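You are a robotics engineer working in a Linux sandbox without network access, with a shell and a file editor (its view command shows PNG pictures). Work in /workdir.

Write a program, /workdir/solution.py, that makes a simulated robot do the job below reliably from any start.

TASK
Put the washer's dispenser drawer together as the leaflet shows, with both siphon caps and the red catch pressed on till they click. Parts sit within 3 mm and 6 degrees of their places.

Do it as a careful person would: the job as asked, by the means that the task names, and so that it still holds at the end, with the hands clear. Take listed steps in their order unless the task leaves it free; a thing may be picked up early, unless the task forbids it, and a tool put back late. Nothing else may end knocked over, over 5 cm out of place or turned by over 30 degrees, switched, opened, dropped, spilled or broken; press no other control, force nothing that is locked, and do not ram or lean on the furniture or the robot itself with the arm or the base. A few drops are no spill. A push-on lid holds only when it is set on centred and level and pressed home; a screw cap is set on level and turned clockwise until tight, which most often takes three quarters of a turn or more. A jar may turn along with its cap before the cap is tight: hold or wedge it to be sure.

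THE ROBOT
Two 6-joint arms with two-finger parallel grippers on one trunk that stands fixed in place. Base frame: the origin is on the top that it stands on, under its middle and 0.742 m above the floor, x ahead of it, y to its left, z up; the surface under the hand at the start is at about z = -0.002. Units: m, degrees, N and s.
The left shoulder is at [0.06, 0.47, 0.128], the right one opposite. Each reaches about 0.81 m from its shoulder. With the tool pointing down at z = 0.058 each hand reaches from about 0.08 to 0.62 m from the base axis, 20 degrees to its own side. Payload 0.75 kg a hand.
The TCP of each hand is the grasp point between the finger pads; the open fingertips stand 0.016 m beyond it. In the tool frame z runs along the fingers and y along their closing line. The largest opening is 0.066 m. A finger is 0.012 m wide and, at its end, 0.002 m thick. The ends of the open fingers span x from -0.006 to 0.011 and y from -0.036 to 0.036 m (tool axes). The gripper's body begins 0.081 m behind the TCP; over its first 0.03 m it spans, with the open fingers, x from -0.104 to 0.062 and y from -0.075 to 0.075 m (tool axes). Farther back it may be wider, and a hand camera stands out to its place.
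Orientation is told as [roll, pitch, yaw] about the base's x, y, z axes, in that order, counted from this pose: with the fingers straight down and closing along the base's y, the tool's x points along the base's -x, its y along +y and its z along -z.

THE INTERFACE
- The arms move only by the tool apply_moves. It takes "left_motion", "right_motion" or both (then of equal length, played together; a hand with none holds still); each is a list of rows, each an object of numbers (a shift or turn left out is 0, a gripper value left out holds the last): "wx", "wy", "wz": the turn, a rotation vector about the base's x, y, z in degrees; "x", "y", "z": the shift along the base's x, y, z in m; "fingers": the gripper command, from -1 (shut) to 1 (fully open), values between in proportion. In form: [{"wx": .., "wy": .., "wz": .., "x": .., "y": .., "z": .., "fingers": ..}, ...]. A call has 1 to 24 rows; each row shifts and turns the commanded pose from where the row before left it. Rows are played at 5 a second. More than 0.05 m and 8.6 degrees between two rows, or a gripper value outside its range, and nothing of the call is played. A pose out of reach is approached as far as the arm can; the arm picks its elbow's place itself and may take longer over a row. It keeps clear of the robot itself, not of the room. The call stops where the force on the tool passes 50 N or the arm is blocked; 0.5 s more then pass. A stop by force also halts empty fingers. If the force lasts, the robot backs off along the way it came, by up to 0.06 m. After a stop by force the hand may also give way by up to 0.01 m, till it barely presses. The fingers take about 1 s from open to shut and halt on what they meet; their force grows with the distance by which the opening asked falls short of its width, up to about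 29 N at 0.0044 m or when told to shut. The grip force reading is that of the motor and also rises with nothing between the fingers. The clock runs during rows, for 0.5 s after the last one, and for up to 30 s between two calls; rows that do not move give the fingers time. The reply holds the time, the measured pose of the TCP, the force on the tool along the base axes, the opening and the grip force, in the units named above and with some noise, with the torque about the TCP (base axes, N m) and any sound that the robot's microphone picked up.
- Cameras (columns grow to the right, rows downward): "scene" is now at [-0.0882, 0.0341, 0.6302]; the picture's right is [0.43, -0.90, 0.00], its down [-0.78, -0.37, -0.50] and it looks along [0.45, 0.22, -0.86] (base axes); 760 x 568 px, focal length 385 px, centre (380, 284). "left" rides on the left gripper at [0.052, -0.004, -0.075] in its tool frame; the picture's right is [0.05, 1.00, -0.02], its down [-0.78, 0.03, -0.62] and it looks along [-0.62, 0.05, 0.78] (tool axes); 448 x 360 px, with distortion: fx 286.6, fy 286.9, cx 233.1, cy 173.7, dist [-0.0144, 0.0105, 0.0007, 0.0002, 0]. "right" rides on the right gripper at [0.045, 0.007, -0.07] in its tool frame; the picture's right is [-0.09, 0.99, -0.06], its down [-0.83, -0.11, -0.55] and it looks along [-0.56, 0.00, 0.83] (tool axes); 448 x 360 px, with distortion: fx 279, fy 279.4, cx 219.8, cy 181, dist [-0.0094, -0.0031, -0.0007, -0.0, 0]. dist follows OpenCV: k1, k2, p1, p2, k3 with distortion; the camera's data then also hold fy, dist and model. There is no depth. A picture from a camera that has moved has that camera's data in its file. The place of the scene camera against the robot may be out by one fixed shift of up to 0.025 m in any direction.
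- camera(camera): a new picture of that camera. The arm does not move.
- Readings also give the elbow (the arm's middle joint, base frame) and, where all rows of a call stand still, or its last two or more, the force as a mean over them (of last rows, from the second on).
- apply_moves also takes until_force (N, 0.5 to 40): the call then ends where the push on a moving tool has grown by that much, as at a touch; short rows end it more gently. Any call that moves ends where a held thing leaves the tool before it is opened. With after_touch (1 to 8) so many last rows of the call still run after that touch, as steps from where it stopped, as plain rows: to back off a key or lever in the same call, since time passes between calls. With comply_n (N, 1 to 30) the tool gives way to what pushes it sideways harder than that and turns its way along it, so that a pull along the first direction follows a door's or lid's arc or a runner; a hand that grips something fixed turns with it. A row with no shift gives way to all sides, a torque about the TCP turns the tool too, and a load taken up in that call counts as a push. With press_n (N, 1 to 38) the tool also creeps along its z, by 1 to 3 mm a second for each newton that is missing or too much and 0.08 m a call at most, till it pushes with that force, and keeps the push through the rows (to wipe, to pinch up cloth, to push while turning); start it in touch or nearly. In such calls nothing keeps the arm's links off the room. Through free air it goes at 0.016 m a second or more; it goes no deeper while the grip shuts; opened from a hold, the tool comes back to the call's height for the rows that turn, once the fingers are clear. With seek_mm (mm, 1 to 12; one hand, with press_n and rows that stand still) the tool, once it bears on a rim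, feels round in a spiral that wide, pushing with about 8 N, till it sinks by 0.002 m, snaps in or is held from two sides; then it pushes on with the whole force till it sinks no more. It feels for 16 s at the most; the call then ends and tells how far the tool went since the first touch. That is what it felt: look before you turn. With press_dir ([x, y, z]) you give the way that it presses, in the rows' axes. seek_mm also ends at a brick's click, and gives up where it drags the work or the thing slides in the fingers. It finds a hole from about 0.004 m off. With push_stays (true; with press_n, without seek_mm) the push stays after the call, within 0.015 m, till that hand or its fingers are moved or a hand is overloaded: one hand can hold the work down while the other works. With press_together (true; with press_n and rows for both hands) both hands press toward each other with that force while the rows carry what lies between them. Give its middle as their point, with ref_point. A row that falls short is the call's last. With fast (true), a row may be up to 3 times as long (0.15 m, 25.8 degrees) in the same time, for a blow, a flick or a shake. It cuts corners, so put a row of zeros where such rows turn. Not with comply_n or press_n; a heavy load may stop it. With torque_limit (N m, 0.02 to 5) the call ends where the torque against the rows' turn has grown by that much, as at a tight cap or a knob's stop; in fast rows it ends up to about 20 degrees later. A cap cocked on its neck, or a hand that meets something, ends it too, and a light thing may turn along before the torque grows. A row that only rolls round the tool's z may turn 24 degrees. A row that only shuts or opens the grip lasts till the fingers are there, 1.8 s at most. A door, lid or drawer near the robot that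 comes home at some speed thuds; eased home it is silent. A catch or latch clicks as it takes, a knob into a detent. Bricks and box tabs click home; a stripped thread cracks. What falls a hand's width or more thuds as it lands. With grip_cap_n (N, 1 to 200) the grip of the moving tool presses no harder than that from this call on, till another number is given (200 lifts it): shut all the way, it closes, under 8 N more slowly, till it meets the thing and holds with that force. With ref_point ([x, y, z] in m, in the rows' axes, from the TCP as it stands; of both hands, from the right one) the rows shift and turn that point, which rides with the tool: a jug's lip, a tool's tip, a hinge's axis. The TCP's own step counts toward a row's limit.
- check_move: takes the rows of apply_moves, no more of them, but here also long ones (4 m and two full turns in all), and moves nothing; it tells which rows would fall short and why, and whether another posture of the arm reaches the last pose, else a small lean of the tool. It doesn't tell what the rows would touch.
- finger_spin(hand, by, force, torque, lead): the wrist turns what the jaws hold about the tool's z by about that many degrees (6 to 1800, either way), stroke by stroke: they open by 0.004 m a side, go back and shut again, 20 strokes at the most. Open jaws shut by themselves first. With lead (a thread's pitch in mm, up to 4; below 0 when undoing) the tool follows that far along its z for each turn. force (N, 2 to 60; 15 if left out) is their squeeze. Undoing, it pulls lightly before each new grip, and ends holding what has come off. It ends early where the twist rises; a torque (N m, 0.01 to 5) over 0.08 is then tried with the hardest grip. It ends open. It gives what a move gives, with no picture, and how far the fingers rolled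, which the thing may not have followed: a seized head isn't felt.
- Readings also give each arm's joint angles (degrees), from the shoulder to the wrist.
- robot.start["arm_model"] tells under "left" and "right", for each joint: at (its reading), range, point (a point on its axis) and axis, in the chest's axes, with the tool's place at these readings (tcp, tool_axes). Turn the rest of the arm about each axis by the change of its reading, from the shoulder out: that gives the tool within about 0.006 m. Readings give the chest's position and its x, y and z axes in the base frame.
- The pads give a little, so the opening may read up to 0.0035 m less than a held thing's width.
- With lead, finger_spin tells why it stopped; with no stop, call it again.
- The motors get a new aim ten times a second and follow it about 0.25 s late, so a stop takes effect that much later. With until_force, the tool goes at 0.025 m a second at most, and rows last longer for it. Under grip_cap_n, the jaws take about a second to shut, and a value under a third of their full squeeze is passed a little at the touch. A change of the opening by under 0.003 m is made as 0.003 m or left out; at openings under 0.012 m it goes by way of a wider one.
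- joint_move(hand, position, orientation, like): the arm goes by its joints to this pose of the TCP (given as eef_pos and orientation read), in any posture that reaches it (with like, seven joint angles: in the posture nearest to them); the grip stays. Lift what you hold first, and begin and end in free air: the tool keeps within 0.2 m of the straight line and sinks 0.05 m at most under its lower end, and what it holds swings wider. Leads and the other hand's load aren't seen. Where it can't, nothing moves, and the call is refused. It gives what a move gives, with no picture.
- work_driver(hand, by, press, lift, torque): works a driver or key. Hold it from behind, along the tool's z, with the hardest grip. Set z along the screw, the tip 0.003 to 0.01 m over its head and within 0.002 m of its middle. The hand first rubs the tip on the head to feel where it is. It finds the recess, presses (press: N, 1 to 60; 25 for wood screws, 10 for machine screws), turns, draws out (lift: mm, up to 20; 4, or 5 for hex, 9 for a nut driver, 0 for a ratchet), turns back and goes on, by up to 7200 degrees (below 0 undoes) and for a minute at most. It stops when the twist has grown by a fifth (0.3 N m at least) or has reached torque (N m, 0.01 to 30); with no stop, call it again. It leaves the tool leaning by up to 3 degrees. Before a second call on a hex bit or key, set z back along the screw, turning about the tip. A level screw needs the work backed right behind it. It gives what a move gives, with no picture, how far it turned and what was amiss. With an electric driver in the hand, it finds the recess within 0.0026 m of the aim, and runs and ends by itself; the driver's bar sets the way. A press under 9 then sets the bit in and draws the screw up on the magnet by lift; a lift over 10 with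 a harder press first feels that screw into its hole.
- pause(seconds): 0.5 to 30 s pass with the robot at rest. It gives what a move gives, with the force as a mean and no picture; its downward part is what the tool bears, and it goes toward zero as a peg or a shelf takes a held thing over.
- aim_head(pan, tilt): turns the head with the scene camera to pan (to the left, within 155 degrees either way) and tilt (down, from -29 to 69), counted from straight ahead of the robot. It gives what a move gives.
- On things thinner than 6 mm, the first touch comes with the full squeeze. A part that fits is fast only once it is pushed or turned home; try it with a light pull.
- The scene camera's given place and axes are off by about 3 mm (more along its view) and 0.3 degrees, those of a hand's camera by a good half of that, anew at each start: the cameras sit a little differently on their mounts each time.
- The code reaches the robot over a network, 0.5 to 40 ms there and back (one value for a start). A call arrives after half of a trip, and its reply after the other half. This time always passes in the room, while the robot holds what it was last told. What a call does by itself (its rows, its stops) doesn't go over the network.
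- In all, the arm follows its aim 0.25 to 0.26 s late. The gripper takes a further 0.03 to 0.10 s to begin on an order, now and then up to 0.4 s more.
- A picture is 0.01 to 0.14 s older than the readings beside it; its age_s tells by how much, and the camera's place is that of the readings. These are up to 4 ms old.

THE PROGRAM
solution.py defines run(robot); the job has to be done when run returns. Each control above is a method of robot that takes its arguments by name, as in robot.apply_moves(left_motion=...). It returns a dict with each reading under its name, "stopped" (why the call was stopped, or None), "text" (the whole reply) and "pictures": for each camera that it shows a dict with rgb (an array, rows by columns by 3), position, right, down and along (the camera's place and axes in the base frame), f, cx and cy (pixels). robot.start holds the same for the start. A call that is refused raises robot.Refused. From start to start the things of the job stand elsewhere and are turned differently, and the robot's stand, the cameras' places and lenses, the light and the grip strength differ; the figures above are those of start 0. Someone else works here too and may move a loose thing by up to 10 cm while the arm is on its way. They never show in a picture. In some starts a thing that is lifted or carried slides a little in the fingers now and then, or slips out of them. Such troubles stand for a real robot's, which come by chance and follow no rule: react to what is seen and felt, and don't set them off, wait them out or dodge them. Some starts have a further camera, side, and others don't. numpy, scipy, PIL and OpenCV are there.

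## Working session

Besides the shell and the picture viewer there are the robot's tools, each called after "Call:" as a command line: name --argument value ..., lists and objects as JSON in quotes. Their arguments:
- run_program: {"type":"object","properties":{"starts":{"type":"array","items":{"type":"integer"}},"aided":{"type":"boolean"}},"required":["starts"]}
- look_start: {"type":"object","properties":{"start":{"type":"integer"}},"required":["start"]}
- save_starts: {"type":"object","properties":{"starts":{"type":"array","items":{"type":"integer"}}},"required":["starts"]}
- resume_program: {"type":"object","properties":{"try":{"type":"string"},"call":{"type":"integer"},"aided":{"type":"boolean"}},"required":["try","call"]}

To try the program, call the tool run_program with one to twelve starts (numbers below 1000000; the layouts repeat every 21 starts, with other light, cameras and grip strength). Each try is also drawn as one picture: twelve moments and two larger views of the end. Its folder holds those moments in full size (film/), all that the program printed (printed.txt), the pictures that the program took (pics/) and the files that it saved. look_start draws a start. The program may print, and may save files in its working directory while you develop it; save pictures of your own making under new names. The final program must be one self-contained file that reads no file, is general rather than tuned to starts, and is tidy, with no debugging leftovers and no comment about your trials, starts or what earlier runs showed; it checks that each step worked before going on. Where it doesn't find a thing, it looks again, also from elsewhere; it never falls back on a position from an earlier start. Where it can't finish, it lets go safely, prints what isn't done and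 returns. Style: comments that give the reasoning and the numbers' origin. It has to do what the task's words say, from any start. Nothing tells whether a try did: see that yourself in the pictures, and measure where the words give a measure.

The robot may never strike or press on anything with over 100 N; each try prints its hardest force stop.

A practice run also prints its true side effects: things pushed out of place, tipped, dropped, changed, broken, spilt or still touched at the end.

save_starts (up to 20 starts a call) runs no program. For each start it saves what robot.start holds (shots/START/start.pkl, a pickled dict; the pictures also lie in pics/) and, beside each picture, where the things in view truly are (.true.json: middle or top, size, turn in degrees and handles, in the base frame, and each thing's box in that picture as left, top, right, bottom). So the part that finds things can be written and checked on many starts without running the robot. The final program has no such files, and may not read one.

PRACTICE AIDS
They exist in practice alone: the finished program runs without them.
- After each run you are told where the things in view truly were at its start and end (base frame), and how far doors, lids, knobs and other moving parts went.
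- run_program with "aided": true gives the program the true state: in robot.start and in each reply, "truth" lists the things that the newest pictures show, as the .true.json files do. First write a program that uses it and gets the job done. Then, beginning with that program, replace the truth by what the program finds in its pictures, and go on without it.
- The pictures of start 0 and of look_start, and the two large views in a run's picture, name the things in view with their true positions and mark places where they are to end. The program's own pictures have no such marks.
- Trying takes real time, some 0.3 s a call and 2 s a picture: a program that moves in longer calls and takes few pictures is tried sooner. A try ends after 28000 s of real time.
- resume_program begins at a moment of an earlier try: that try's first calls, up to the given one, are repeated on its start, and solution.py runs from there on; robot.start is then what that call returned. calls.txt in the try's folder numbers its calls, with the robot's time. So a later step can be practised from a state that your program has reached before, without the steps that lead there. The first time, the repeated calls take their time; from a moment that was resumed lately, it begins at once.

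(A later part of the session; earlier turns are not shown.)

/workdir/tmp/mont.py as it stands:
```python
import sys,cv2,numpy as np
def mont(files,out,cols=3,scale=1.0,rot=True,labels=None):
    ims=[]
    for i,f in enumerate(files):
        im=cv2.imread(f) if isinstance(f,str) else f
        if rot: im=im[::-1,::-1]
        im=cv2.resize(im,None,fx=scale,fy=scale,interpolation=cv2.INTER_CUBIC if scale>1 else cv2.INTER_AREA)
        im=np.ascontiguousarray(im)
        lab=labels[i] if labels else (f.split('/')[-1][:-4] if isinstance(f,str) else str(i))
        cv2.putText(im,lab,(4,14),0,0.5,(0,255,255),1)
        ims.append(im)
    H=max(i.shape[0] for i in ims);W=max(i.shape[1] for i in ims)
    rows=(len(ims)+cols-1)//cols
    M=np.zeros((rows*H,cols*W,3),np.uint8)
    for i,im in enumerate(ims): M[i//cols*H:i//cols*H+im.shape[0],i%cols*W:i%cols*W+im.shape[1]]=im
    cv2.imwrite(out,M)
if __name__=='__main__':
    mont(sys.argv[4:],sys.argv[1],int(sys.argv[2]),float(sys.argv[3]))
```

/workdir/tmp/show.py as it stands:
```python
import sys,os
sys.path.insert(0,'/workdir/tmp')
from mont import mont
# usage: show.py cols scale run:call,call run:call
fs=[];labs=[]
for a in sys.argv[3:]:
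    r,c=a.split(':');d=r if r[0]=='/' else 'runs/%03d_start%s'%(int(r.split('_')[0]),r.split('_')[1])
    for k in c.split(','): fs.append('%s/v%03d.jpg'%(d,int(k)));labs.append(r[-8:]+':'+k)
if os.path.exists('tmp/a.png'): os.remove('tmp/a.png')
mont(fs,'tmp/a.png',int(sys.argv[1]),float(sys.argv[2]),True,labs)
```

View /workdir/tmp/a.png

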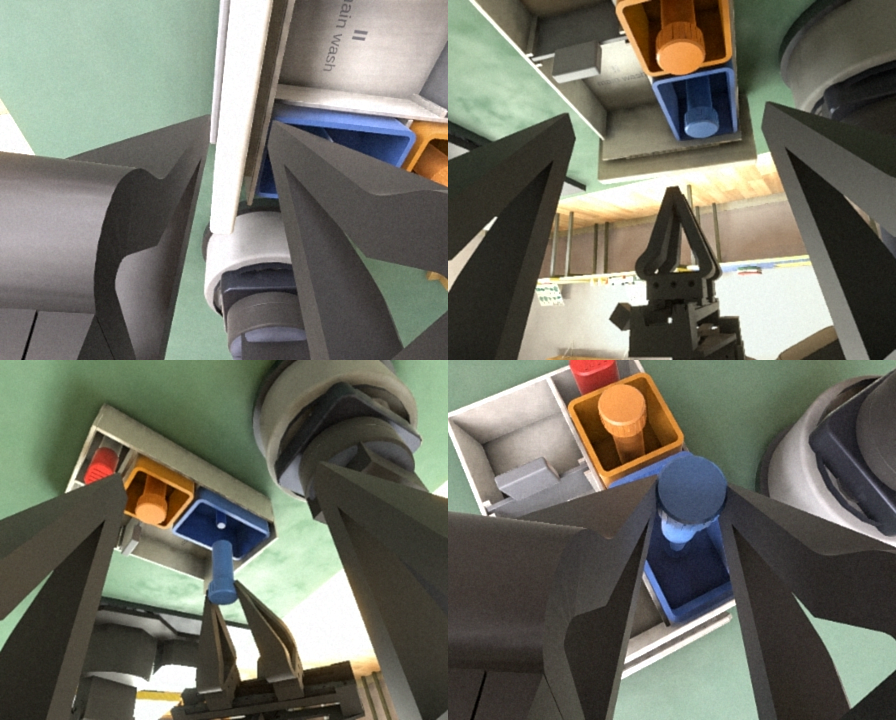

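```bash
cd /workdir; cat src/f_view.py; cat tmp/t15.py; cat tmp/snap.py; cat exp/drop2.py
```

```text
# ----------------------------------------------------------------------------------------
# Colours, and first guesses from them
# ----------------------------------------------------------------------------------------

CELL = 2 * MM
MAP_CORNER, MAP_SIZE = np.array([-0.16, -0.72]), np.array([440, 760])  # all that the hands reach
MAP_XY = np.stack(np.meshgrid(*map(np.arange, MAP_SIZE)), -1) * CELL + MAP_CORNER


def cells_of(points):
    return ((points[..., :2] - MAP_CORNER) / CELL).round().astype(np.int32)


def ramp(value, low, high):
    return np.clip((value - low) / (high - low), 0, 1)


class View:
    """A picture with the joint readings that it was taken at."""

    def __init__(self, arm, data, width):
        self.arm, self.picture = arm, Picture(data)
        q = arm.chain.joints(self.picture.told @ inverse(arm.bracket))
        self.q = arm.q if q is None else q
        for solid in finger_solids(width):
            self.picture.hide(apply(inverse(arm.mount()), solid), 4)
        self.fits, self.missed = {}, set()

    def camera(self):
        return self.arm.tool(self.q) @ self.arm.mount()

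    def colours(self):
        """How far each pixel is of each colour, from 0 to 1.

        Light and camera tint the whole picture, so hues are taken relative to the green
        table's: the commonest one, with a strong preference for the greener.
        """
        logs = np.log(cv2.GaussianBlur(self.picture.rgb.astype(np.float32), (0, 0), 1.0) + 8)
        hue = logs[..., ::2] - logs[..., 1:2]
        lit = (self.picture.hidden == 0) & (logs[..., 1] > 4)
        bins = np.linspace(-0.9, 0.3, 61)
        counts = np.histogram2d(*hue[lit][::5].T, (bins, bins))[0]
        votes = ndimage.gaussian_filter(counts, 1.0) * np.exp(-7 * np.add.outer(bins[1:], bins[1:]))
        votes *= np.abs(np.subtract.outer(bins[1:], bins[1:])) < 0.36
        mode = bins[list(np.unravel_index(votes.argmax(), votes.shape))] + 0.01
        table = lit & (np.abs(hue - mode).max(2) < 0.05)
        if not table.any():
            table = ~table
        red, blue = np.moveaxis(hue - np.median(hue[table], axis=0), 2, 0)
        light = logs[..., 1] - np.median(logs[table, 1])
        result = {"blue": ramp(blue - 0.6 * red, 0.2, 0.4), "orange": ramp(red - 0.6 * blue, 0.35, 0.65),
                  "wood": ramp(red - 0.6 * blue, 0.2, 0.4)}
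        plain = 1 - np.maximum(result["blue"], result["wood"])
        pale = red + 0.7 * blue
        # The black fingers show how far from the table's hue a colourless thing is in this picture.
        pale *= 0.26 / np.clip(np.median(pale[self.picture.hidden > 0]), 0.16, 0.26)
        result["white"] = plain * ramp(pale + 0.15 * light, 0.08, 0.2) * ramp(light, -0.6, -0.3)
        result["grey"] = plain * ramp(pale, 0.1, 0.22) * ramp(light, 0.55, 0.3)
        result["table"] = ramp(np.abs(blue - red), 0.26, 0.14) * ramp(pale + 0.15 * light.clip(0), 0.2, 0.1)
        return result

    def from_above(self, image, height):
        """An image of this view laid on the map, as if all that it shows were at that height."""
        coarse = MAP_XY[4::8, 4::8] - CELL / 2
        points = apply(inverse(self.camera()), np.dstack([coarse, np.full(coarse.shape[:2], height)]))
        uv = cv2.resize(self.picture.project(points).astype(np.float32), tuple(MAP_SIZE))
        return pixels_at(np.float32(image * (self.picture.hidden == 0)), uv)

    def covered(self, corners):
        mask = np.zeros_like(self.picture.hidden)
        uv = self.picture.project(apply(inverse(self.camera()), corners))
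        return cv2.fillConvexPoly(mask, cv2.convexHull(uv.round().astype(np.int32)), 1)

    def within(self, outline, colour):
        """The share of this colour just inside an outline."""
        inside = (outline.uv - 2.5 * outline.normal)[outline.rim]
        return pixels_at(self.colours[colour], inside[None]).mean() if len(inside) else 0.0

    def guesses(self, model, rest, scale, floor, taken):
        """Up to six distinct (score, pose) of a part resting that way, best first.

        A silhouette scores 1 if it is filled with the part's colour and ringed by the table's.
        """
        eye, corners = self.camera()[:3, 3], model.shape.corners * scale
        size = np.linalg.norm(np.ptp(corners, axis=0))
        height, half = floor + np.ptp(corners @ rest[2]) / 2, int(0.8 * size / CELL) + 6
        paint = self.from_above(self.colours[model.colour] * ~taken, height)
        signed = np.pad(paint - self.from_above(self.colours["table"], height), half)
        patches = cv2.morphologyEx(np.uint8(paint > 0.5), cv2.MORPH_CLOSE, np.ones((5, 5)))
        _, _, boxes, middles = cv2.connectedComponentsWithStats(patches)
        found, distinct = [], []
        for (x, y, wide, high, area), middle in zip(boxes[1:], middles[1:] * CELL + MAP_CORNER):
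            if area * CELL ** 2 < 0.06 * size ** 2:
                continue
            for yaw in range(0, 360, 10 if size > 0.1 else 15):
                rotation = turn_z(yaw * DEG) @ rest
                rays = apply(model.resting(rotation, middle, floor, scale), corners) - eye
                shadow = eye + rays * (height - eye[2]) / np.minimum(rays[:, 2:], -MM)
                inner = np.zeros((2 * half + 1,) * 2, np.float32)
                cells = np.int32((shadow[:, :2] - middle) / CELL + half + 0.5)
                cv2.fillConvexPoly(inner, cv2.convexHull(cells), 1)
                ring = cv2.dilate(inner, np.ones((9, 9))) - inner
                match = cv2.matchTemplate(signed[y:y + high + 2 * half, x:x + wide + 2 * half],
                                          inner / (inner.sum() + 1) - ring / (ring.sum() + 1), cv2.TM_CCORR)
                _, score, _, at = cv2.minMaxLoc(match / 2)
                found.append((score, model.resting(rotation, MAP_XY[y + at[1], x + at[0]], floor, scale)))
        for score, T in sorted(found, key=lambda guess: -guess[0]):
            if score > 0.3 and len(distinct) < 6 \
                    and not any(model.alike(T, U, 0.015, 25 * DEG) for _, U in distinct):
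                distinct.append((score, T))
        return distinct
from snap import *
def cue(w,view,model,T):
    high=model.shape.high
    square=np.array([turn_z(k*90*DEG)@[1,t,1] for k in range(4) for t in np.linspace(-.7,.7,8)])
    uv=view.picture.project(apply(T,np.array([square*(high-[i*MM,i*MM,0]) for i in (2,5,7)])*w.scale))
    uv=uv[:,view.picture.shows(uv).all(0)]
    if uv.shape[1]<20: return None
    L=np.log(pixels_at(np.float32(view.picture.rgb),uv).max(2)+5)
    p=apply(T,[0,0,high[2]])
    return np.median(L[0]-L[1:].min(0)),np.percentile(L[0]-L[1:].min(0),70),-T[:3,2]@unit(p),np.linalg.norm(p)
O={0:[],1:[]}
for d in sorted(glob.glob('/workdir/runs/02[34]_*')):
    r=d.split('/')[-1].replace('_start','_');R=Run(r);C=sorted(k for k in R.snap if k!='chk');L=open(R.d+'/log.txt').read()
    for n in ('bleach insert','softener insert'):
        c1=int(re.search(r'\[(\d+) \S+ PICK '+n,L)[1]);cw=next(k for k in C if k>c1)
        for c in C[:10]+[c1,cw]:
            if c not in R.snap: continue
            w=R.world(cw);v=R.view(w,c);th=w[n];f=w.fit(v,th)
            if not f.good: continue
            m=pose(None,th.model.shape.middle*w.scale)
            for i,Q in enumerate([np.eye(3),turn_y(90*DEG),turn_y(-90*DEG)]):
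                k=cue(w,v,th.model,f.pose@m@pose(Q)@inverse(m)@pose(None,[0,0,3*MM*(i>0)]))
                if k and k[2]>.4: O[int(i>0)].append(k)
for k,o in O.items():
    o=np.array(o)
    for lo,hi in ((0,.25),(.25,.4),(.4,1)): s=o[(o[:,3]>lo)&(o[:,3]<hi)];print(k,hi,len(s),np.percentile(s[:,0],[0,2,10,50,90,98,100]).round(2))
R=Run('25_132');w=R.world(59);v=R.view(w,59);th=w['gate']
for sc,T in v.guesses(GATE,GATE.rests[0],w.scale,w.table,v.picture.hidden>9):
    w.put(th,T,spread_of((6,6,.3),(.3,.3,10)));f=w.fit(v,th,search=False);print('%.2f'%sc,w.middle(th),'%.2f %.0f %.2f'%(f.support,f.evidence,v.within(f.outline,'table')))
from lib import *
from types import SimpleNamespace as NS
class Run:
    def __init__(s,r):
        s.name=r;s.d='/workdir/runs/%03d_start%s'%(int(r.split('_')[0]),r.split('_')[1]);s.start,s.rec,s.snap=pickle.load(open(s.d+'/rec.pkl','rb'))
    def world(s,c):
        w=World(NS(start=s.start));S=s.snap[c];A={a.hand:a for a in w.arms}
        for a,(e,q,wd) in zip(w.arms,S['arms']): a.errors,a.q,a.width=e.copy(),q,wd
        w.scale,w.table,w.cov=S['scale'],S['table'],S['cov'].copy()
        for t,(p,h,o,l) in zip(w.things,S['things']): t.pose,t.holder,t.on,t.lead=p,h and A[h],o and w[o],l
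        return w
    def data(s,c): e=s.rec[c-1];return dict(e[2],rgb=cv2.imdecode(e[2]['rgb'],1))
    def view(s,w,c):
        S=s.snap[c];i=int(S['hand']=='right');a=w.arms[i];a.q,a.width=S['arms'][i][1:];return View(a,s.data(c),a.width)
    def truth(s,c): return {t['name']:t for t in s.rec[c-1][3] or []}
def over(w,v,z=2,box=None,only=None,gamma=1):
    im=cv2.resize((255*(v.picture.rgb[:,:,::-1]/255)**gamma).astype('u1'),None,fx=z,fy=z,interpolation=cv2.INTER_CUBIC);U=[]
    for th in w.things:
        if th.pose is None: continue
        G=w.expect(v,th)[0];o=Outline(v.picture,th.model,w.scale,G,w.in_front(v,th,G))
        if th.name==box: U=o.uv
        if only and th.name not in only: continue
        for q,r,l in zip(o.uv,o.rim,o.lit): cv2.circle(im,tuple((((q+.5)*z-.5)*16).round().astype(int).tolist()),18,(255,0,255) if r else (0,0,255) if l else (0,255,255),-1,cv2.LINE_AA,4)
    if len(U): a=np.maximum(U.min(0)-15,0)*z;b=(U.max(0)+15)*z;im=im[int(a[1]):int(b[1]),int(a[0]):int(b[0])]
    return im
def show(ims,cols,labels=None,scale=1):
    if os.path.exists('/workdir/tmp/a.png'): os.remove('/workdir/tmp/a.png')
    mont(ims,'/workdir/tmp/a.png',cols,scale,True,labels)

DROPS={'gate':1,'catch':1,'bleach insert':1,'softener insert':1,'bleach cap':1,'fascia':1}
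def _run(robot):
    job=Job(robot);w=job.world;left=dict(DROPS);rng=np.random.default_rng(int(abs(robot.start['left_eef_pos'][0])*1e4+abs(robot.start['right_eef_pos'][2])*1e7))
    for arm in w.arms:
        def follow(path,free=True,arm=arm,**k):
            th=w.held_by(arm)
            if th and len(path)>5 and left.get(th.name,0)>0 and not k:
                left[th.name]-=1;n=int(rng.integers(1,int(len(path)*.7)+1));Arm.follow(arm,path[:n],False);log('DROP',th.name,r1(w.middle(th)))
                arm.fingers(arm.width+.008);arm.fingers(0);w.lose(th);raise Trouble('dropped')
            Arm.follow(arm,path,free,**k)
        arm.follow=follow
    job.survey()
    for step in STEPS:
        try: persist(functools.partial(job.advance,step),14);job.done.append(step)
        except Impossible as e:
            print('FAILED',step.name,e)
            if any(t.holder for t in w.things) or 'insert' in step.name: break
    job.finish()
_print=print
def print(*a):
    if 'dropped' not in str(a): _print(*a)
```

```bash
cd /workdir; cat src/d_picture.py; cat exp/dev.py
```

```text
# ----------------------------------------------------------------------------------------
# Pictures, and fitting a model's edges to them
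# ----------------------------------------------------------------------------------------

def pixels_at(image, uv):
    """Bilinear look-up; uv has the shape (rows, columns, 2)."""
    return cv2.remap(image, uv.astype(np.float32), None, cv2.INTER_LINEAR,
                     borderMode=cv2.BORDER_CONSTANT)


class Picture:
    def __init__(self, data):
        self.rgb = data["rgb"]
        self.size = np.array(self.rgb.shape[1::-1])
        self.focal = np.array([data["f"], data.get("fy", data["f"])])
        self.centre = np.array([data["cx"], data["cy"]])
        self.lens = np.array(data.get("dist", np.zeros(5)), float)
        axes = np.c_[data["right"], data["down"], data["along"]]
        self.told = pose(Rotation.from_matrix(axes).as_matrix(), data["position"])
        self.hidden = np.zeros(self.rgb.shape[:2], np.uint8)
        self._slopes = {}

    def project(self, points):
        """Pixels of points given in the camera's frame (OpenCV's lens model)."""
        xy = np.clip(points[..., :2] / np.maximum(points[..., 2:], 2 * MM), -30, 30)
        x, y = xy[..., 0], xy[..., 1]
        r2 = np.minimum(x * x + y * y, 1.6)
        k1, k2, p1, p2, k3 = self.lens
        radial = 1 + r2 * (k1 + r2 * (k2 + r2 * k3))
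        bent = np.stack([x * radial + 2 * p1 * x * y + p2 * (r2 + 2 * x * x),
                         y * radial + 2 * p2 * x * y + p1 * (r2 + 2 * y * y)], -1)
        return bent * self.focal + self.centre

    def rays(self, uv):
        uv = np.asarray(uv, float)
        points = np.concatenate([(uv - self.centre) / self.focal, np.ones(uv.shape[:-1] + (1,))], -1)
        for _ in range(3):
            points[..., :2] += (uv - self.project(points)) / self.focal
        return unit(points)

    def hide(self, corners, margin):
        """Mark what a convex solid (corners in the camera's frame) covers."""
        outline = cv2.convexHull(self.project(corners).round().astype(np.int32))
        cv2.fillConvexPoly(self.hidden, outline, 1)
        cv2.polylines(self.hidden, [outline], True, 1, 2 * margin)

    def shows(self, uv, border=3):
        within = np.all((uv > border) & (uv < self.size - 1 - border), -1)
        at = np.clip(uv, 0, self.size - 1).round().astype(int)
        return within & (self.hidden[at[..., 1], at[..., 0]] == 0)

    def slopes(self, blur):
        """Colour gradients in units of a step's height, relative to the local brightness."""
        if blur not in self._slopes:
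            image = self.rgb.astype(np.float32)
            smooth = cv2.GaussianBlur(image, (0, 0), blur)
            level = cv2.blur(cv2.dilate(smooth.max(2), np.ones((9, 9))), (41, 41)) + 40
            gain = (2.5 * math.hypot(blur, 1.2) / 8 / level * (self.hidden == 0))[..., None]
            self._slopes[blur] = [cv2.Sobel(smooth, cv2.CV_32F, dx, 1 - dx) * gain for dx in (1, 0)]
        return self._slopes[blur]


BRIGHTER = np.array([0.33, 0.33, 0.33])


class Outline:
    """The edges of a model that a picture should show, the model being at T in the camera's frame.

    `others` are (model, pose, depth) of things that spoil an edge if they lie on its line of
    sight within `depth` times its distance. The normals point from an edge's marked side (the
    part, or its lit top face) to the other side.
    """

    def __init__(self, picture, model, scale, T, others=(), thin=1):
        shape = model.shape
        eye = inverse(T)[:3, 3] / scale
        sight = eye - shape.points
        facing = np.einsum("nkj,nj->nk", shape.normals, unit(sight))
        front = facing > 0
        index = np.flatnonzero((front[:, 0] != front[:, 1]) | (shape.sharp & front[:, 0]))[::thin]
        far = np.linalg.norm(sight[index], axis=1)
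        index = index[~shape.blocks(shape.points[index], unit(sight[index]), far)]
        points = apply(T, shape.points[index] * scale)
        seen = picture.shows(picture.project(points)) & (points[:, 2] > 20 * MM)
        for other, U, depth in others:
            local = apply(inverse(U), points[seen] * depth) / scale
            way = inverse(U)[:3, 3] / scale - local
            seen[seen] = ~other.shape.blocks(local, unit(way), np.linalg.norm(way, axis=1))
        self.share = shape.length[index[seen]].sum() / max(shape.length[index].sum(), 1e-9)
        self.index = index = index[seen]
        self.points, points = shape.points[index] * scale, points[seen]
        self.uv = picture.project(points)

        def drawn(way):
            return (picture.project(points + way @ T[:3, :3].T * 1e-5) - self.uv) * 1e5

        along = drawn(shape.along[index])
        self.length = np.linalg.norm(along, axis=1) * shape.length[index] * scale * thin
        self.normal = unit(along[:, ::-1] * [1, -1])
        u, v = shape.normals[index, 0], shape.normals[index, 1]
        contour = front[index, 0] != front[index, 1]
        beyond = shape.points[index] + unit(u + v) * 0.3 * MM
        self.rim = contour & ~shape.blocks(beyond, -unit(sight[index]), np.full(len(index), 1.0))
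        top = (shape.normals[index, :, 2] > 0.9) & (facing[index] > 0.1)
        self.lit = ~self.rim & top.any(1) & (model.lit > 0)
        outward = np.where(contour[:, None], u + v, np.where(top[:, :1], v, u))
        self.normal *= np.where(np.sum(drawn(outward) * self.normal, 1) < 0, -1, 1)[:, None]
        # Other creases and steps show only faintly, and either way round.
        self.weight = self.length * np.where(self.rim, 1.0, np.where(self.lit, model.lit, model.faint))
        self.paints, self.picture = model.paints, picture

    def response(self, uv, blur):
        """How well the picture at uv (samples x trials x 2) shows each sample's edge."""
        dx, dy = (pixels_at(slope, uv) for slope in self.picture.slopes(blur))
        normal = self.normal.astype(np.float32)
        fall = -(dx * normal[:, None, :1] + dy * normal[:, None, 1:])
        result = fall @ BRIGHTER.astype(np.float32)
        faint = ~self.rim & ~self.lit
        result[faint] = np.abs(result[faint])
        result[self.rim] = (fall[self.rim] @ self.paints.T).max(2)
        return np.maximum(result, 0)

    def best_shift(self, reach, blur=2.0):
        """The shift within `reach` pixels that lays the outline best on the picture's edges."""
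        steps = np.arange(-(reach // 2.5), reach // 2.5 + 1) * 2.5
        shifts = np.array([(a, b) for a in steps for b in steps if math.hypot(a, b) <= reach])
        strength = self.response(self.uv[:, None] + shifts, blur)
        score = self.weight @ (strength / (strength + 0.15)) / self.weight.sum()
        score *= 1 - 0.15 * np.sum(shifts ** 2, 1) / reach ** 2
        return shifts[score.argmax()], score.max()

    def matches(self, reach, blur):
        """Offset along each normal to the likeliest edge, and that edge's strength."""
        steps = np.arange(-reach - 1, reach + 1.01, 0.5)
        r = self.response(self.uv[:, None] + self.normal[:, None] * steps[:, None], blur)
        before, here, after = r[:, :-4], r[:, 2:-2], r[:, 4:]
        peak = (here >= r[:, 1:-3]) & (here > r[:, 3:-1])
        merit = peak * here / (here + 0.25) * np.exp(-(steps[2:-2] / reach) ** 2)
        n, k = np.arange(len(r)), merit.argmax(1)
        bend = np.minimum(before[n, k] - 2 * here[n, k] + after[n, k], -1e-6)
        offset = steps[k + 2] + np.clip((before[n, k] - after[n, k]) / (2 * bend), -0.5, 0.5)
        return offset, here[n, k] * peak[n, k]


class Fit:
    """A model's pose in the camera's frame, found by pulling its edges onto the picture's.

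    `spread` is the covariance of the guess (shift, turn; camera's axes). Afterwards `support`
    is the part of the outline that lies on edges, `evidence` its length in pixels, and
    `information` and `pull` are the picture's normal equations at `pose`.
    """

    NOISE = 0.35     # pixels, for each STRETCH pixels of edge: neighbours err alike
    STRETCH = 20.0

    def __init__(self, picture, model, scale, guess, spread, others=(), start=None,
                 reaches=(7, 5, 3, 2, 2)):
        self.pose = guess if start is None else start
        self.support = self.evidence = self.share = 0.0
        stiffness = np.linalg.inv(spread)
        for reach in reaches:
            outline = Outline(picture, model, scale, self.pose, others, 2 if reach > 4 else 1)
            if len(outline.uv) < 8:
                self.support = self.evidence = 0.0
                return
            offset, strength = outline.matches(reach, 1.3 if reach > 4 else 0.7)
            aims = outline.uv + outline.normal * offset[:, None]
            clear = strength ** 2 / (strength ** 2 + 0.06 ** 2)
            for width in (reach, reach / 2, reach / 3, reach / 3):
                points = apply(self.pose, outline.points)
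                miss = np.sum((aims - picture.project(points)) * outline.normal, 1)
                side = outline.normal * picture.focal / points[:, 2:]
                move = np.c_[side, -np.sum(side * points[:, :2], 1) / points[:, 2]]
                J = np.c_[move, np.cross(points - self.pose[:3, 3], move)]
                slack = 0.4 + width + 0.25 * MM * picture.focal[0] / points[:, 2]
                agree = clear / (1 + (miss / slack) ** 2) ** 2
                w = outline.weight * agree / (self.STRETCH * self.NOISE ** 2)
                self.information, pull = J.T @ (J * w[:, None]), J.T @ (w * miss)
                step = np.linalg.solve(self.information + stiffness,
                                       pull + stiffness @ difference(guess, self.pose))
                self.pose, self.pull = nudged(self.pose, step), pull - self.information @ step
        self.outline, self.aims, self.agree = outline, aims, agree
        self.evidence, self.share = outline.weight @ agree, outline.share
        self.support = self.evidence / outline.weight.sum()
        away = difference(self.pose, guess)
        self.surprise = away @ stiffness @ away


def search_fit(picture, model, scale, guess, spread, others=()):
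    """A fit from a guess that may be many pixels off: slide the whole outline first."""
    middle = apply(guess, model.shape.middle * scale)
    lever = np.c_[np.eye(3), -cross_matrix(middle - guess[:3, 3])]
    to_pixels = picture.focal[:, None] / middle[2] * np.c_[np.eye(2), -middle[:2] / middle[2]] @ lever
    scatter = to_pixels @ spread @ to_pixels.T
    reach = min(3 * math.sqrt(np.linalg.eigvalsh(scatter)[1]), 60)
    start = guess
    if reach > 5:
        outline = Outline(picture, model, scale, guess, others, 2)
        if len(outline.uv) >= 8:
            shift = outline.best_shift(reach)[0]
            start = nudged(guess, spread @ to_pixels.T @ np.linalg.solve(scatter + np.eye(2), shift))
    return Fit(picture, model, scale, guess, spread, others, start)

import pickle,time,traceback
LOGF=None;NOW=dict(call=0,t=0,truth=None);REC=[];CHK=[];TRUE={}
def log(*a): LOGF.write('[%d %.0fs] '%(NOW['call'],NOW['t'])+' '.join(map(str,a))+'\n');LOGF.flush()
def r1(v,k=1e3): return '('+' '.join('%.1f'%(x*k) for x in np.ravel(v))+')'
def short(n): return {'softener insert':'sI','bleach insert':'bI','softener cap':'sC','bleach cap':'bC'}.get(n,n)
class Spy:
    def __init__(s,r): s.r=r;s.start=r.start;s.Refused=r.Refused
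    def apply_moves(s,**k):
        NOW['call']+=1;r=s.r.apply_moves(**k);NOW['t']=r['t'];h=[x[:-7] for x in k if x.endswith('_motion')][0]
        REC.append(('move',k,{a:b for a,b in r.items() if a!='pictures'}))
        extra=[l for l in r['text'].split('\n') if l and not l.startswith(('t:','left_','right_','chest','head ','left joints','right joints'))]
        if r['stopped'] or extra: log('  TEXT',r['stopped'],extra)
        return r
    def check_move(s,**k):
        r=s.r.check_move(**k);CHK.append(r['text'])
        if 'short' in r['text']: log('  CHECK',r['text'][:130])
        return r
    def camera(s,**k):
        NOW['call']+=1;r=s.r.camera(**k);NOW['truth']=r.get('truth');TRUE.update({t['name']:t for t in r.get('truth') or []});d=dict(r['pictures'][k['camera']]);d['rgb']=cv2.imencode('.png',d['rgb'])[1]
        REC.append(('camera',k,d,r.get('truth')));return r
def wrap(cls,name,before=None,after=None):
    f=getattr(cls,name)
    def g(*a,**k):
        if before: before(*a,**k)
        r=f(*a,**k)
        if after: after(r,*a,**k)
        return r
    setattr(cls,name,g)
def overlay(w,v,name):
    z=2;im=cv2.resize(v.picture.rgb[:,:,::-1],None,fx=z,fy=z,interpolation=cv2.INTER_CUBIC)
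    for th in w.things:
        if th.pose is None: continue
        G=w.expect(v,th)[0];o=Outline(v.picture,th.model,w.scale,G,w.in_front(v,th,G))
        for q in o.uv: cv2.circle(im,tuple((((q+.5)*z-.5)*16).round().astype(int).tolist()),16,(255,0,255) if th in v.fits else (0,255,255),-1,cv2.LINE_AA,4)
    cv2.imwrite(name,im)
def after_look(v,w,arm,**k):
    v.call=NOW['call'];log('  look',arm.hand[0],' '.join('%s %.2f/%d/%.0f'%(short(t.name),f.support,f.evidence,f.surprise) for t,f in v.fits.items()),'MISSED %s'%[t.name for t in v.missed] if v.missed else '')
    if w.placed(): overlay(w,v,'v%03d.jpg'%NOW['call'])
SNAP={}
def before_look(w,arm,**k):
    SNAP[NOW['call']+1]=dict(hand=arm.hand,arms=[(a.errors.copy(),a.q.copy(),a.width) for a in w.arms],scale=w.scale,table=w.table,cov=w.cov.copy(),things=[(t.pose,t.holder and t.holder.hand,t.on and t.on.name,t.lead) for t in w.things])
wrap(World,'look',before_look,after_look)
wrap(World,'lose',lambda w,t:t.pose is not None and log('  lose',t.name))
CTX={}
def after_play(r,a,rows,**k):
    c=CTX.get('f')
    if c:
        try: log('    ',c(a),'F',r1(a.force,1),'w %.1f'%(a.width*1e3))
        except Exception: pass
wrap(Arm,'_play',after=after_play)
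def rel(A,B):
    D=inverse(B)@A;return r1(D[:3,3])+r1(turn_vector(D[:3,:3]),1/DEG)
def b_pick(j,th,c):
    arm,g,tw=c[:3]
    log('PICK',th.name,arm.hand,'lean %.0f'%(math.atan2(g.rotation[2,0],-g.rotation[2,2])/DEG),'at',r1(j.world.middle(th)),'lead %.1f'%th.lead,'s %.3f table %.1f'%(j.world.scale,j.world.table*1e3),'expect w %.1f'%(g.width*j.world.scale*1e3))
    CTX['f']=lambda a:'in hand '+rel(inverse(th.pose),g.tool(j.world.scale)) if th.holder else rel(a.tool(),th.pose@tw@g.tool(j.world.scale));CTX['g']=g
def b_lower(d,w,th,seat,mouth):
    log('LOWER',th.name,'to',r1(seat()[:3,3]),'mouth %.1f'%(mouth*1e3));CTX['f']=lambda a:rel(a.tool()@th.pose,seat())+' hand'+rel(inverse(th.pose),CTX['g'].tool(w.scale))
def b_press(j,st,*a):
    log('PRESS',st.name);th=j.world[st.name];CTX['f']=lambda a:r1(apply(inverse(j.seat_of(st))@a.tool(),[.0045,0,.0165])-[0,0,th.model.shape.high[2]*j.world.scale])
def b_adv(j,st):
    CTX['f']=None;th=j.world[st.name]
    log('STEP',st.name,rel(th.pose,j.seat_of(st)) if th.pose is not None and th.on is j.world[st.ground] else '')
wrap(Job,'grasp',b_pick);wrap(Descent,'__init__',b_lower);wrap(Descent,'sink',lambda d,**k:log('sink'),lambda r,d,**k:log('SUNK',r,r1(d.miss())));wrap(Job,'press',b_press);wrap(Job,'advance',b_adv)
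wrap(Job,'release',lambda *a:CTX.update(f=None));wrap(Job,'inspect',lambda j,t:log('INSPECT',t.name,'%.1f'%t.lead))
wrap(Job,'post_onlooker',after=lambda r,j,h:log('ONLOOKER',r and r1(apply(inverse(j.world.held_by(h).in_room())@r.tool(),r.mount()[:3,3]))))
wrap(Trouble,'__init__',lambda s,m:log('TROUBLE',m))
wrap(Job,'identify',after=lambda r,j,t,v:log('found',t.name,None if t.pose is None else r1(j.world.middle(t))+' up %.2f lead %.1f n %d'%(t.pose[2,2],t.lead,sum(t in x.fits for x in v))))
def verdict(robot):
    for c in('left','right','scene'): TRUE.update({t['name']:t for t in robot.camera(camera=c).get('truth') or []})
    if 'dispenser drawer' not in TRUE: return
    D=TRUE['dispenser drawer'];s=sum(D['size'])/.371;o=[];C=lambda t:np.array(t.get('centre',t.get('middle')))
    for n,p,f in(('liquid gate',(-28.5,23.5,2),180),('release catch',(34,75.5,14),180),('bleach insert',(34,30.5,-1),90),('softener insert',(34,-41.5,-1),180),('bleach siphon cap',(34,30.5,11.5),1),('softener siphon cap',(34,-41.5,11.5),1),('fascia panel',(0,-100.2,9.7),360)):
        t=TRUE.get(n)
        if not t: o.append(n+' ?');continue
        e=(C(t)-C(D))@turn_z(D['yaw']*DEG)/MM-np.array(p)*s;a=wrapped(t['yaw']-D['yaw'],f);log('END',n,r1(e,1),'%.0f'%a,t.get('tilt'))
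        if np.linalg.norm(e)>2.6 or abs(a)>4 or (t.get('tilt') or 0)>4: o.append(n+r1(e,1)+'%.0f tilt %s'%(a,t.get('tilt')))
    print('VERDICT',len(o) if len(o)>3 else o or 'ok')
_run=run
def run(robot):
    global LOGF
    LOGF=open('log.txt','w');NOW.update(call=0,t=0);REC.clear();CHK.clear();TRUE.clear();SNAP.clear();t=time.process_time()
    try: _run(Spy(robot))
    except Exception: print(traceback.format_exc()[-700:]);log(traceback.format_exc())
    print('snaps',sum('snap' in e[2]['text'] for e in REC if e[0]=='move'),'thuds',sum('thud' in e[2]['text'] for e in REC if e[0]=='move'))
    if 'truth' in robot.start: verdict(robot)
    log('END cpu %.0f'%(time.process_time()-t));SNAP['chk']=CHK;pickle.dump((robot.start,REC,SNAP),open('rec.pkl','wb'))
import builtins
SAID=[]
def print(*a):
    s=' '.join(map(str,a)).replace('Trying again:','TA').replace('; the commanded pose is now the measured one','')
    if SAID[-2:]!=[s,s]: builtins.print(s)
    SAID.append(s)
```

```bash
cd /workdir/tmp; export OMP_NUM_THREADS=1 OPENBLAS_NUM_THREADS=1; sed -i 's/;print(k,hi,len(s),np.percentile(s\[:,0\],\[0,2,10,50,90,98,100\]).round(2))/;print(k,hi,len(s),len(s) and np.percentile(s[:,0],[0,2,10,50,90,98,100]).round(2))/' t15.py; time python t15.py; cat lib.py | head -30; cat ed.py
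```

```text
0 0.25 93 [0.46 0.51 0.58 0.8  0.95 1.03 1.07]
0 0.4 90 [0.4  0.46 0.53 0.8  1.04 1.28 1.4 ]
0 1 67 [0.31 0.33 0.39 0.54 0.74 0.89 0.94]
1 0.25 0 0
1 0.4 11 [-0.21 -0.21 -0.2  -0.15  0.07  0.07  0.07]
1 1 58 [-0.2  -0.18 -0.13 -0.01  0.2   0.23  0.26]
0.62 [ 0.508 -0.01  -0.002] 0.63 131 0.03
0.59 [ 0.508 -0.016 -0.002] 0.38 80 0.32
0.58 [ 0.51  -0.016 -0.002] 0.30 62 0.48
0.56 [ 0.512 -0.012 -0.002] 0.41 84 0.19
0.56 [ 0.51  -0.012 -0.002] 0.26 50 0.42
0.55 [ 0.51  -0.014 -0.002] 0.33 69 0.37
import glob,pickle,sys,time,os
sys.path.insert(0,'/workdir/tmp')
for _f in sorted(glob.glob('/workdir/src/*.py')): exec(compile(open(_f).read(),_f,'exec'),globals())
from mont import mont
np.set_printoptions(precision=3,suppress=True,linewidth=200)
import glob
def edit(f,*pairs):
    p=glob.glob('/workdir/src/%s_*.py'%f)[0] if len(f)==1 else '/workdir/'+f;s=open(p).read()
    for a,b in zip(pairs[::2],pairs[1::2]):
        if isinstance(a,tuple):
            i=s.index(a[0]);j=s.index(a[1],i+1) if a[1] else len(s);s=s[:i]+b+s[j:]
        else:
            assert s.count(a)==1,(s.count(a),a);s=s.replace(a,b)
    open(p,'w').write(s)
real	0m13.915s
user	0m13.390s
sys	0m0.417s
```

```bash
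cd /workdir; python tmp/show.py 4 0.8 25_127:363,365 25_128:358 25_130:332 25_132:341 25_127:58 25_132:59
```

```text
(no output)
```

View /workdir/tmp/a.png

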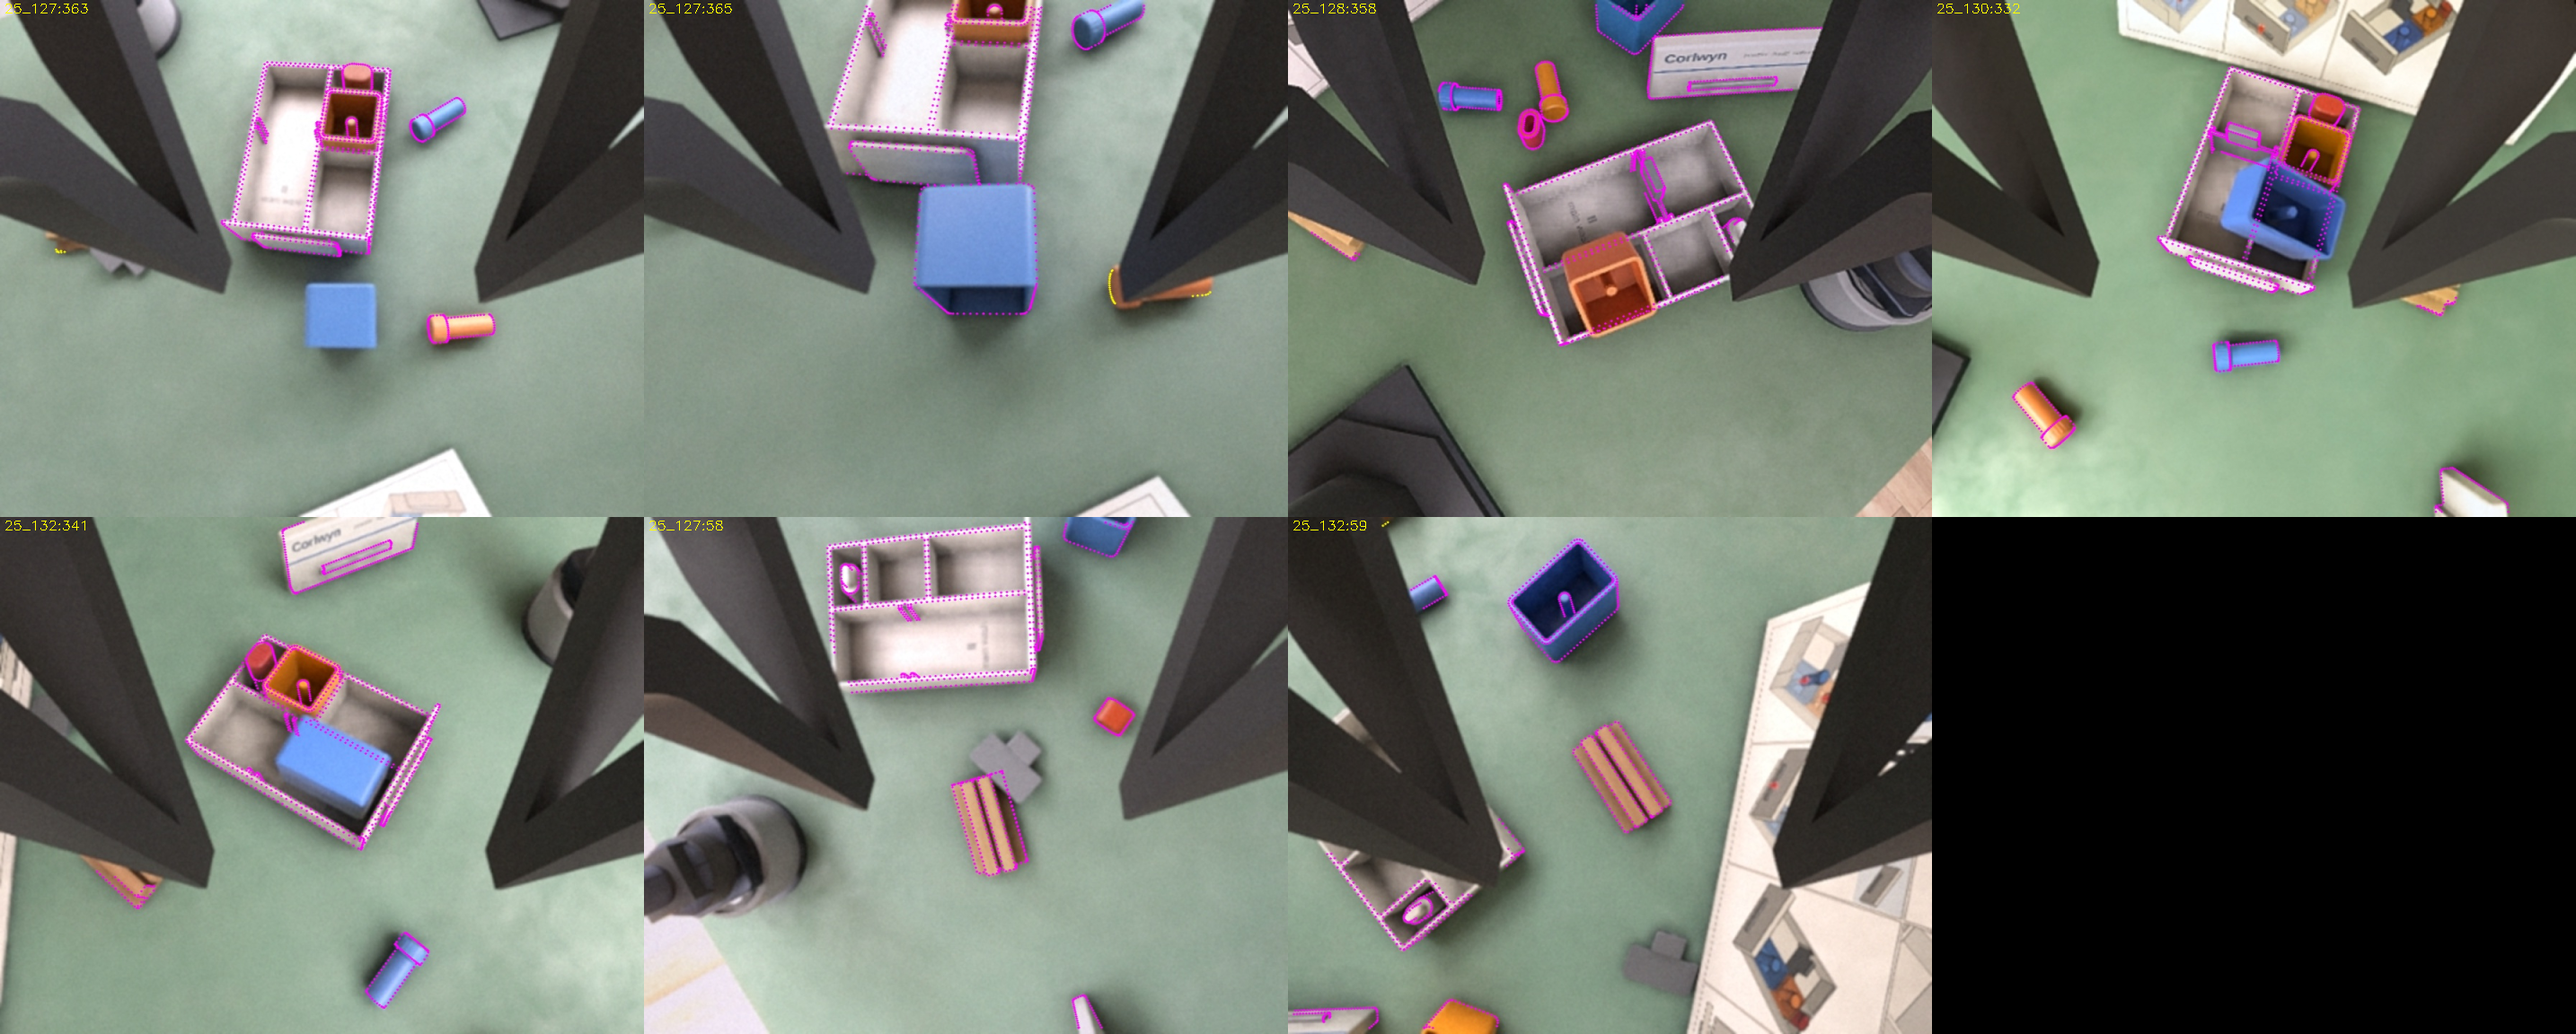

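```bash
cd /workdir/tmp; export OMP_NUM_THREADS=1 OPENBLAS_NUM_THREADS=1; cat t3.py; cat ../src/h_space.py
```

```text
from snap import *
for a in sys.argv[1:]:
    r,c0,n=a.split(':');R=Run(r);o=[];C=sorted(k for k in R.snap if k!='chk')
    cd=max(int(m) for m in re.findall(r'\[(\d+) \S+ DROP',open(R.d+'/log.txt').read()) if int(m)<int(c0));w=R.world(max(c for c in C if c<cd));h=w['fascia'].holder;h._read(R.rec[cd-1][2]);last=w['fascia'].in_room()
    for c in [k for k in C if k>=int(c0) and 'fascia panel' in R.truth(k)][:int(n)]:
        w=R.world(c);th=w['fascia'];w.lose(th);th.last_seen=last;v=R.view(w,c);t=R.truth(c)['fascia panel']
        for x in w.placed(): w.track(v,x)
        def d(): return '-' if th.pose is None else '%s tilt %.0f y%.1f h%.0f s%.2f'%(np.round((w.middle(th)-t['centre'])/MM),math.acos(th.pose[2,2])/DEG,th.pose[2,1],heading(th.pose[:3,0])/DEG,w.fit(v,th).support)
        w.find(th,[v]);a=d();t0=time.time();th.pose is None and w.find_fallen(th,v);b=d()
        print(r,c,t['tilt'],t['yaw'],'|',a,'|',b if a!=b else 'same','%.0fs'%(time.time()-t0))


# ----------------------------------------------------------------------------------------
# Free space and routes
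# ----------------------------------------------------------------------------------------

def skin(corners, spacing):
    """Points along all the lines between a small solid's corners."""
    points = np.vstack([np.linspace(a, b, int(np.linalg.norm(b - a) / spacing) + 2)
                        for a, b in itertools.combinations(corners, 2)])
    kept = np.unique((points / spacing).round(), axis=0, return_index=True)[1]
    return np.vstack([corners, points[kept]])


FINGER_SKIN = np.vstack([skin(FINGER_END, 6 * MM), skin(FINGER_ROOT[8:], 15 * MM)])
BODY_SKIN = np.vstack([skin(box, 18 * MM) for box in HAND_BODY])


def hand_points(arm, width):
    camera = block(10, 10, (-17, 3)) * MM + arm.bracket[:3, 3]
    return np.vstack(finger_solids(width, [FINGER_SKIN]) + [BODY_SKIN, camera])


class Space:
    """A height map of the table and what stands on it, but for the things `without`."""

    # The head's post leans back from the base frame's origin.
    POST_FOOT, POST_WAY, POST_RADIUS = np.array([0, 0, 0.12]), unit([-0.3, 0, 1]), 0.028

    def __init__(self, world, without=()):
        self.floor = world.table
        self.top = world.unknown_heights() + np.float32(world.table)
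        self.top[MAP_XY[..., 1] < RIGHT_LIMIT] = 1
        stands = [((0, 0), 0.055, 0.075), ((0, 0), 0.037, 0.135)]
        stands += [(arm.chain.shoulder[:2], 0.065, 0.16) for arm in world.arms]
        for place, radius, height in stands:
            self._raise(rod(radius / MM, (0, height / MM)) * MM + np.r_[place, 0], [])
        for arm in world.arms:  # the robot keeps its hands out of this box round an arm's foot
            self._raise(block(104, 104, (0, 85)) * MM + arm.chain.shoulder * [1, 1, 0], [])
        for thing in world.things:
            if thing.pose is not None and thing.holder is None and thing not in without:
                for solid in thing.model.shape.parts:
                    corners = [apply(thing.pose, part * world.scale) for part in solid]
                    self._raise(corners[0], corners[1:] if thing.pose[2, 2] > 0.99 else [])
        self._grown = {}

    def add_arm(self, arm, load):
        """Count another arm's hand and forearm, and the corners of its load, as obstacles."""
        elbow, wrist = arm.chain.frames(arm.q)[1][2:4]
        forearm = np.vstack([joint + block(30, 30, 30) * MM for joint in (elbow, wrist)])
        for corners in [apply(arm.tool(), box) for box in HAND_BODY] + [forearm] + load:
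            self._raise(corners, [])

    def _raise(self, corners, hollows):
        layer = np.full_like(self.top, -1)
        for part, height in [(corners, corners[:, 2].max())] + [(h, h[:, 2].min()) for h in hollows]:
            cv2.fillConvexPoly(layer, cv2.convexHull(cells_of(part)), float(height))
        np.maximum(self.top, layer, self.top)

    def heights(self, points, margin):
        """The highest thing within `margin` of each point, seen from above."""
        if margin not in self._grown:
            disc = cv2.getStructuringElement(cv2.MORPH_ELLIPSE, (2 * round(margin / CELL) + 1,) * 2)
            self._grown[margin] = cv2.dilate(self.top, disc)
        cells = cells_of(points).clip(0, MAP_SIZE - 1)
        return self._grown[margin][cells[:, 1], cells[:, 0]]

    def gap(self, points, margin):
        """The least height of points over everything that is within `margin` beside them."""
        post = np.linalg.norm(np.cross(points - self.POST_FOOT, self.POST_WAY), axis=1).min()
        return min((points[:, 2] - self.heights(points, margin)).min(), post - self.POST_RADIUS)

    def crowding(self, arm, q):
        """A cost for a forearm (30 mm in radius) beside something tall. The margin is wide because
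        the map gives the leaflet's upright side edges a slope."""
        forearm = np.linspace(*arm.chain.frames(q)[1][2:4], 12) - 0.03 * UP
        return 3 * ramp((self.heights(forearm, 0.1).clip(0, LEAFLET_HEIGHT) - forearm[:, 2]).max(), 0, 0.06)


def joint_line(arm, a, b, step):
    """Joint readings from a to b, about `step` of the tool's way apart and slower at both ends."""
    poses = [arm.chain.tool(q) for q in np.linspace(a, b, 7)]
    ways = np.array([difference(T, U) for T, U in zip(poses[1:], poses)])
    rows = max(np.linalg.norm(ways[:, :3], axis=1).sum() / step,
               np.linalg.norm(ways[:, 3:], axis=1).sum() / (6 * DEG), np.abs(b - a).max() / (7 * DEG))
    t = np.linspace(0, 1, int(rows) + 3)[1:]
    return list(a + np.outer(t - 0.06 * np.sin(2 * math.pi * t), b - a))


def drawn_in(arm, q, rise, reach):
    """The posture with the wrist higher and at most `reach` from the shoulder."""
    T, points, _ = arm.chain.frames(q)
    wrist = points[3] + rise * UP - arm.chain.shoulder
    out = np.linalg.norm(wrist[:2])
    wrist[:2] *= min(1, math.sqrt(max(reach ** 2 - wrist[2] ** 2, 0.2 ** 2)) / out)
    result = arm.chain.joints(shifted(T, arm.chain.shoulder + wrist - points[3]), q)
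    if result is None:
        return q
    return result if arm.strain(result) < 3 else np.r_[result[:3], q[3:]]


def route(arm, goal, space, points, step):
    """The lowest of a few arched ways to `goal` that keeps these points of the tool clear."""
    def gap(q):
        return space.gap(apply(arm.tool(q), points), 16 * MM)

    wanted = min(22 * MM, gap(arm.q) - 2 * MM, gap(goal) - 2 * MM)
    tight = []
    for rise, reach in [(0, 1), (0.04, 0.59), (0.1, 0.58), (0.1, 0.45), (0.2, 0.5), (0.12, 0.3)]:
        stops = [arm.q, goal]
        if rise:
            stops[1:1] = [drawn_in(arm, q, rise, reach) for q in stops]
        path = [q for a, b in zip(stops, stops[1:]) for q in joint_line(arm, a, b, step)]
        least = min(map(gap, path + list((np.array(path[1:]) + path[:-1]) / 2)))
        if least >= wanted and not any(arm.refusals(path)):
            return path
        if min(wanted, 0) - 0.01 < least < wanted:
            tight.append((least, path))
    for _, path in sorted(tight, key=lambda option: -option[0]):
        if not any(arm.refusals(path)):
            return path
    arm.barred.append(goal)
    raise Trouble("there is no clear way for the %s arm" % arm.hand)


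def viewpoints(arm, space, target, distance, tilts):
    """Clear postures, with their costs, from which the hand's camera looks at a point.

    The camera is aimed some 35 degrees off the fingers, so a tilt of 35 looks straight down.
    """
    mount, points = arm.mount(), hand_points(arm, OPEN)
    for yaw, (rank, tilt) in itertools.product(range(0, 360, 20), enumerate(tilts)):
        rotation = turn_z(yaw * DEG) @ FINGERS_DOWN @ turn_y(tilt * DEG)
        T = pose(rotation, target - rotation @ (mount[:3, 3] + mount[:3, 2] * distance))
        q = arm.joints_for(T)
        if arm.strain(q) < 5 and space.gap(apply(T, points), 16 * MM) > 18 * MM:
            yield arm.strain(q) + space.crowding(arm, q) + 0.6 * rank + 0.3 * np.abs(q - arm.q).max(), q
```

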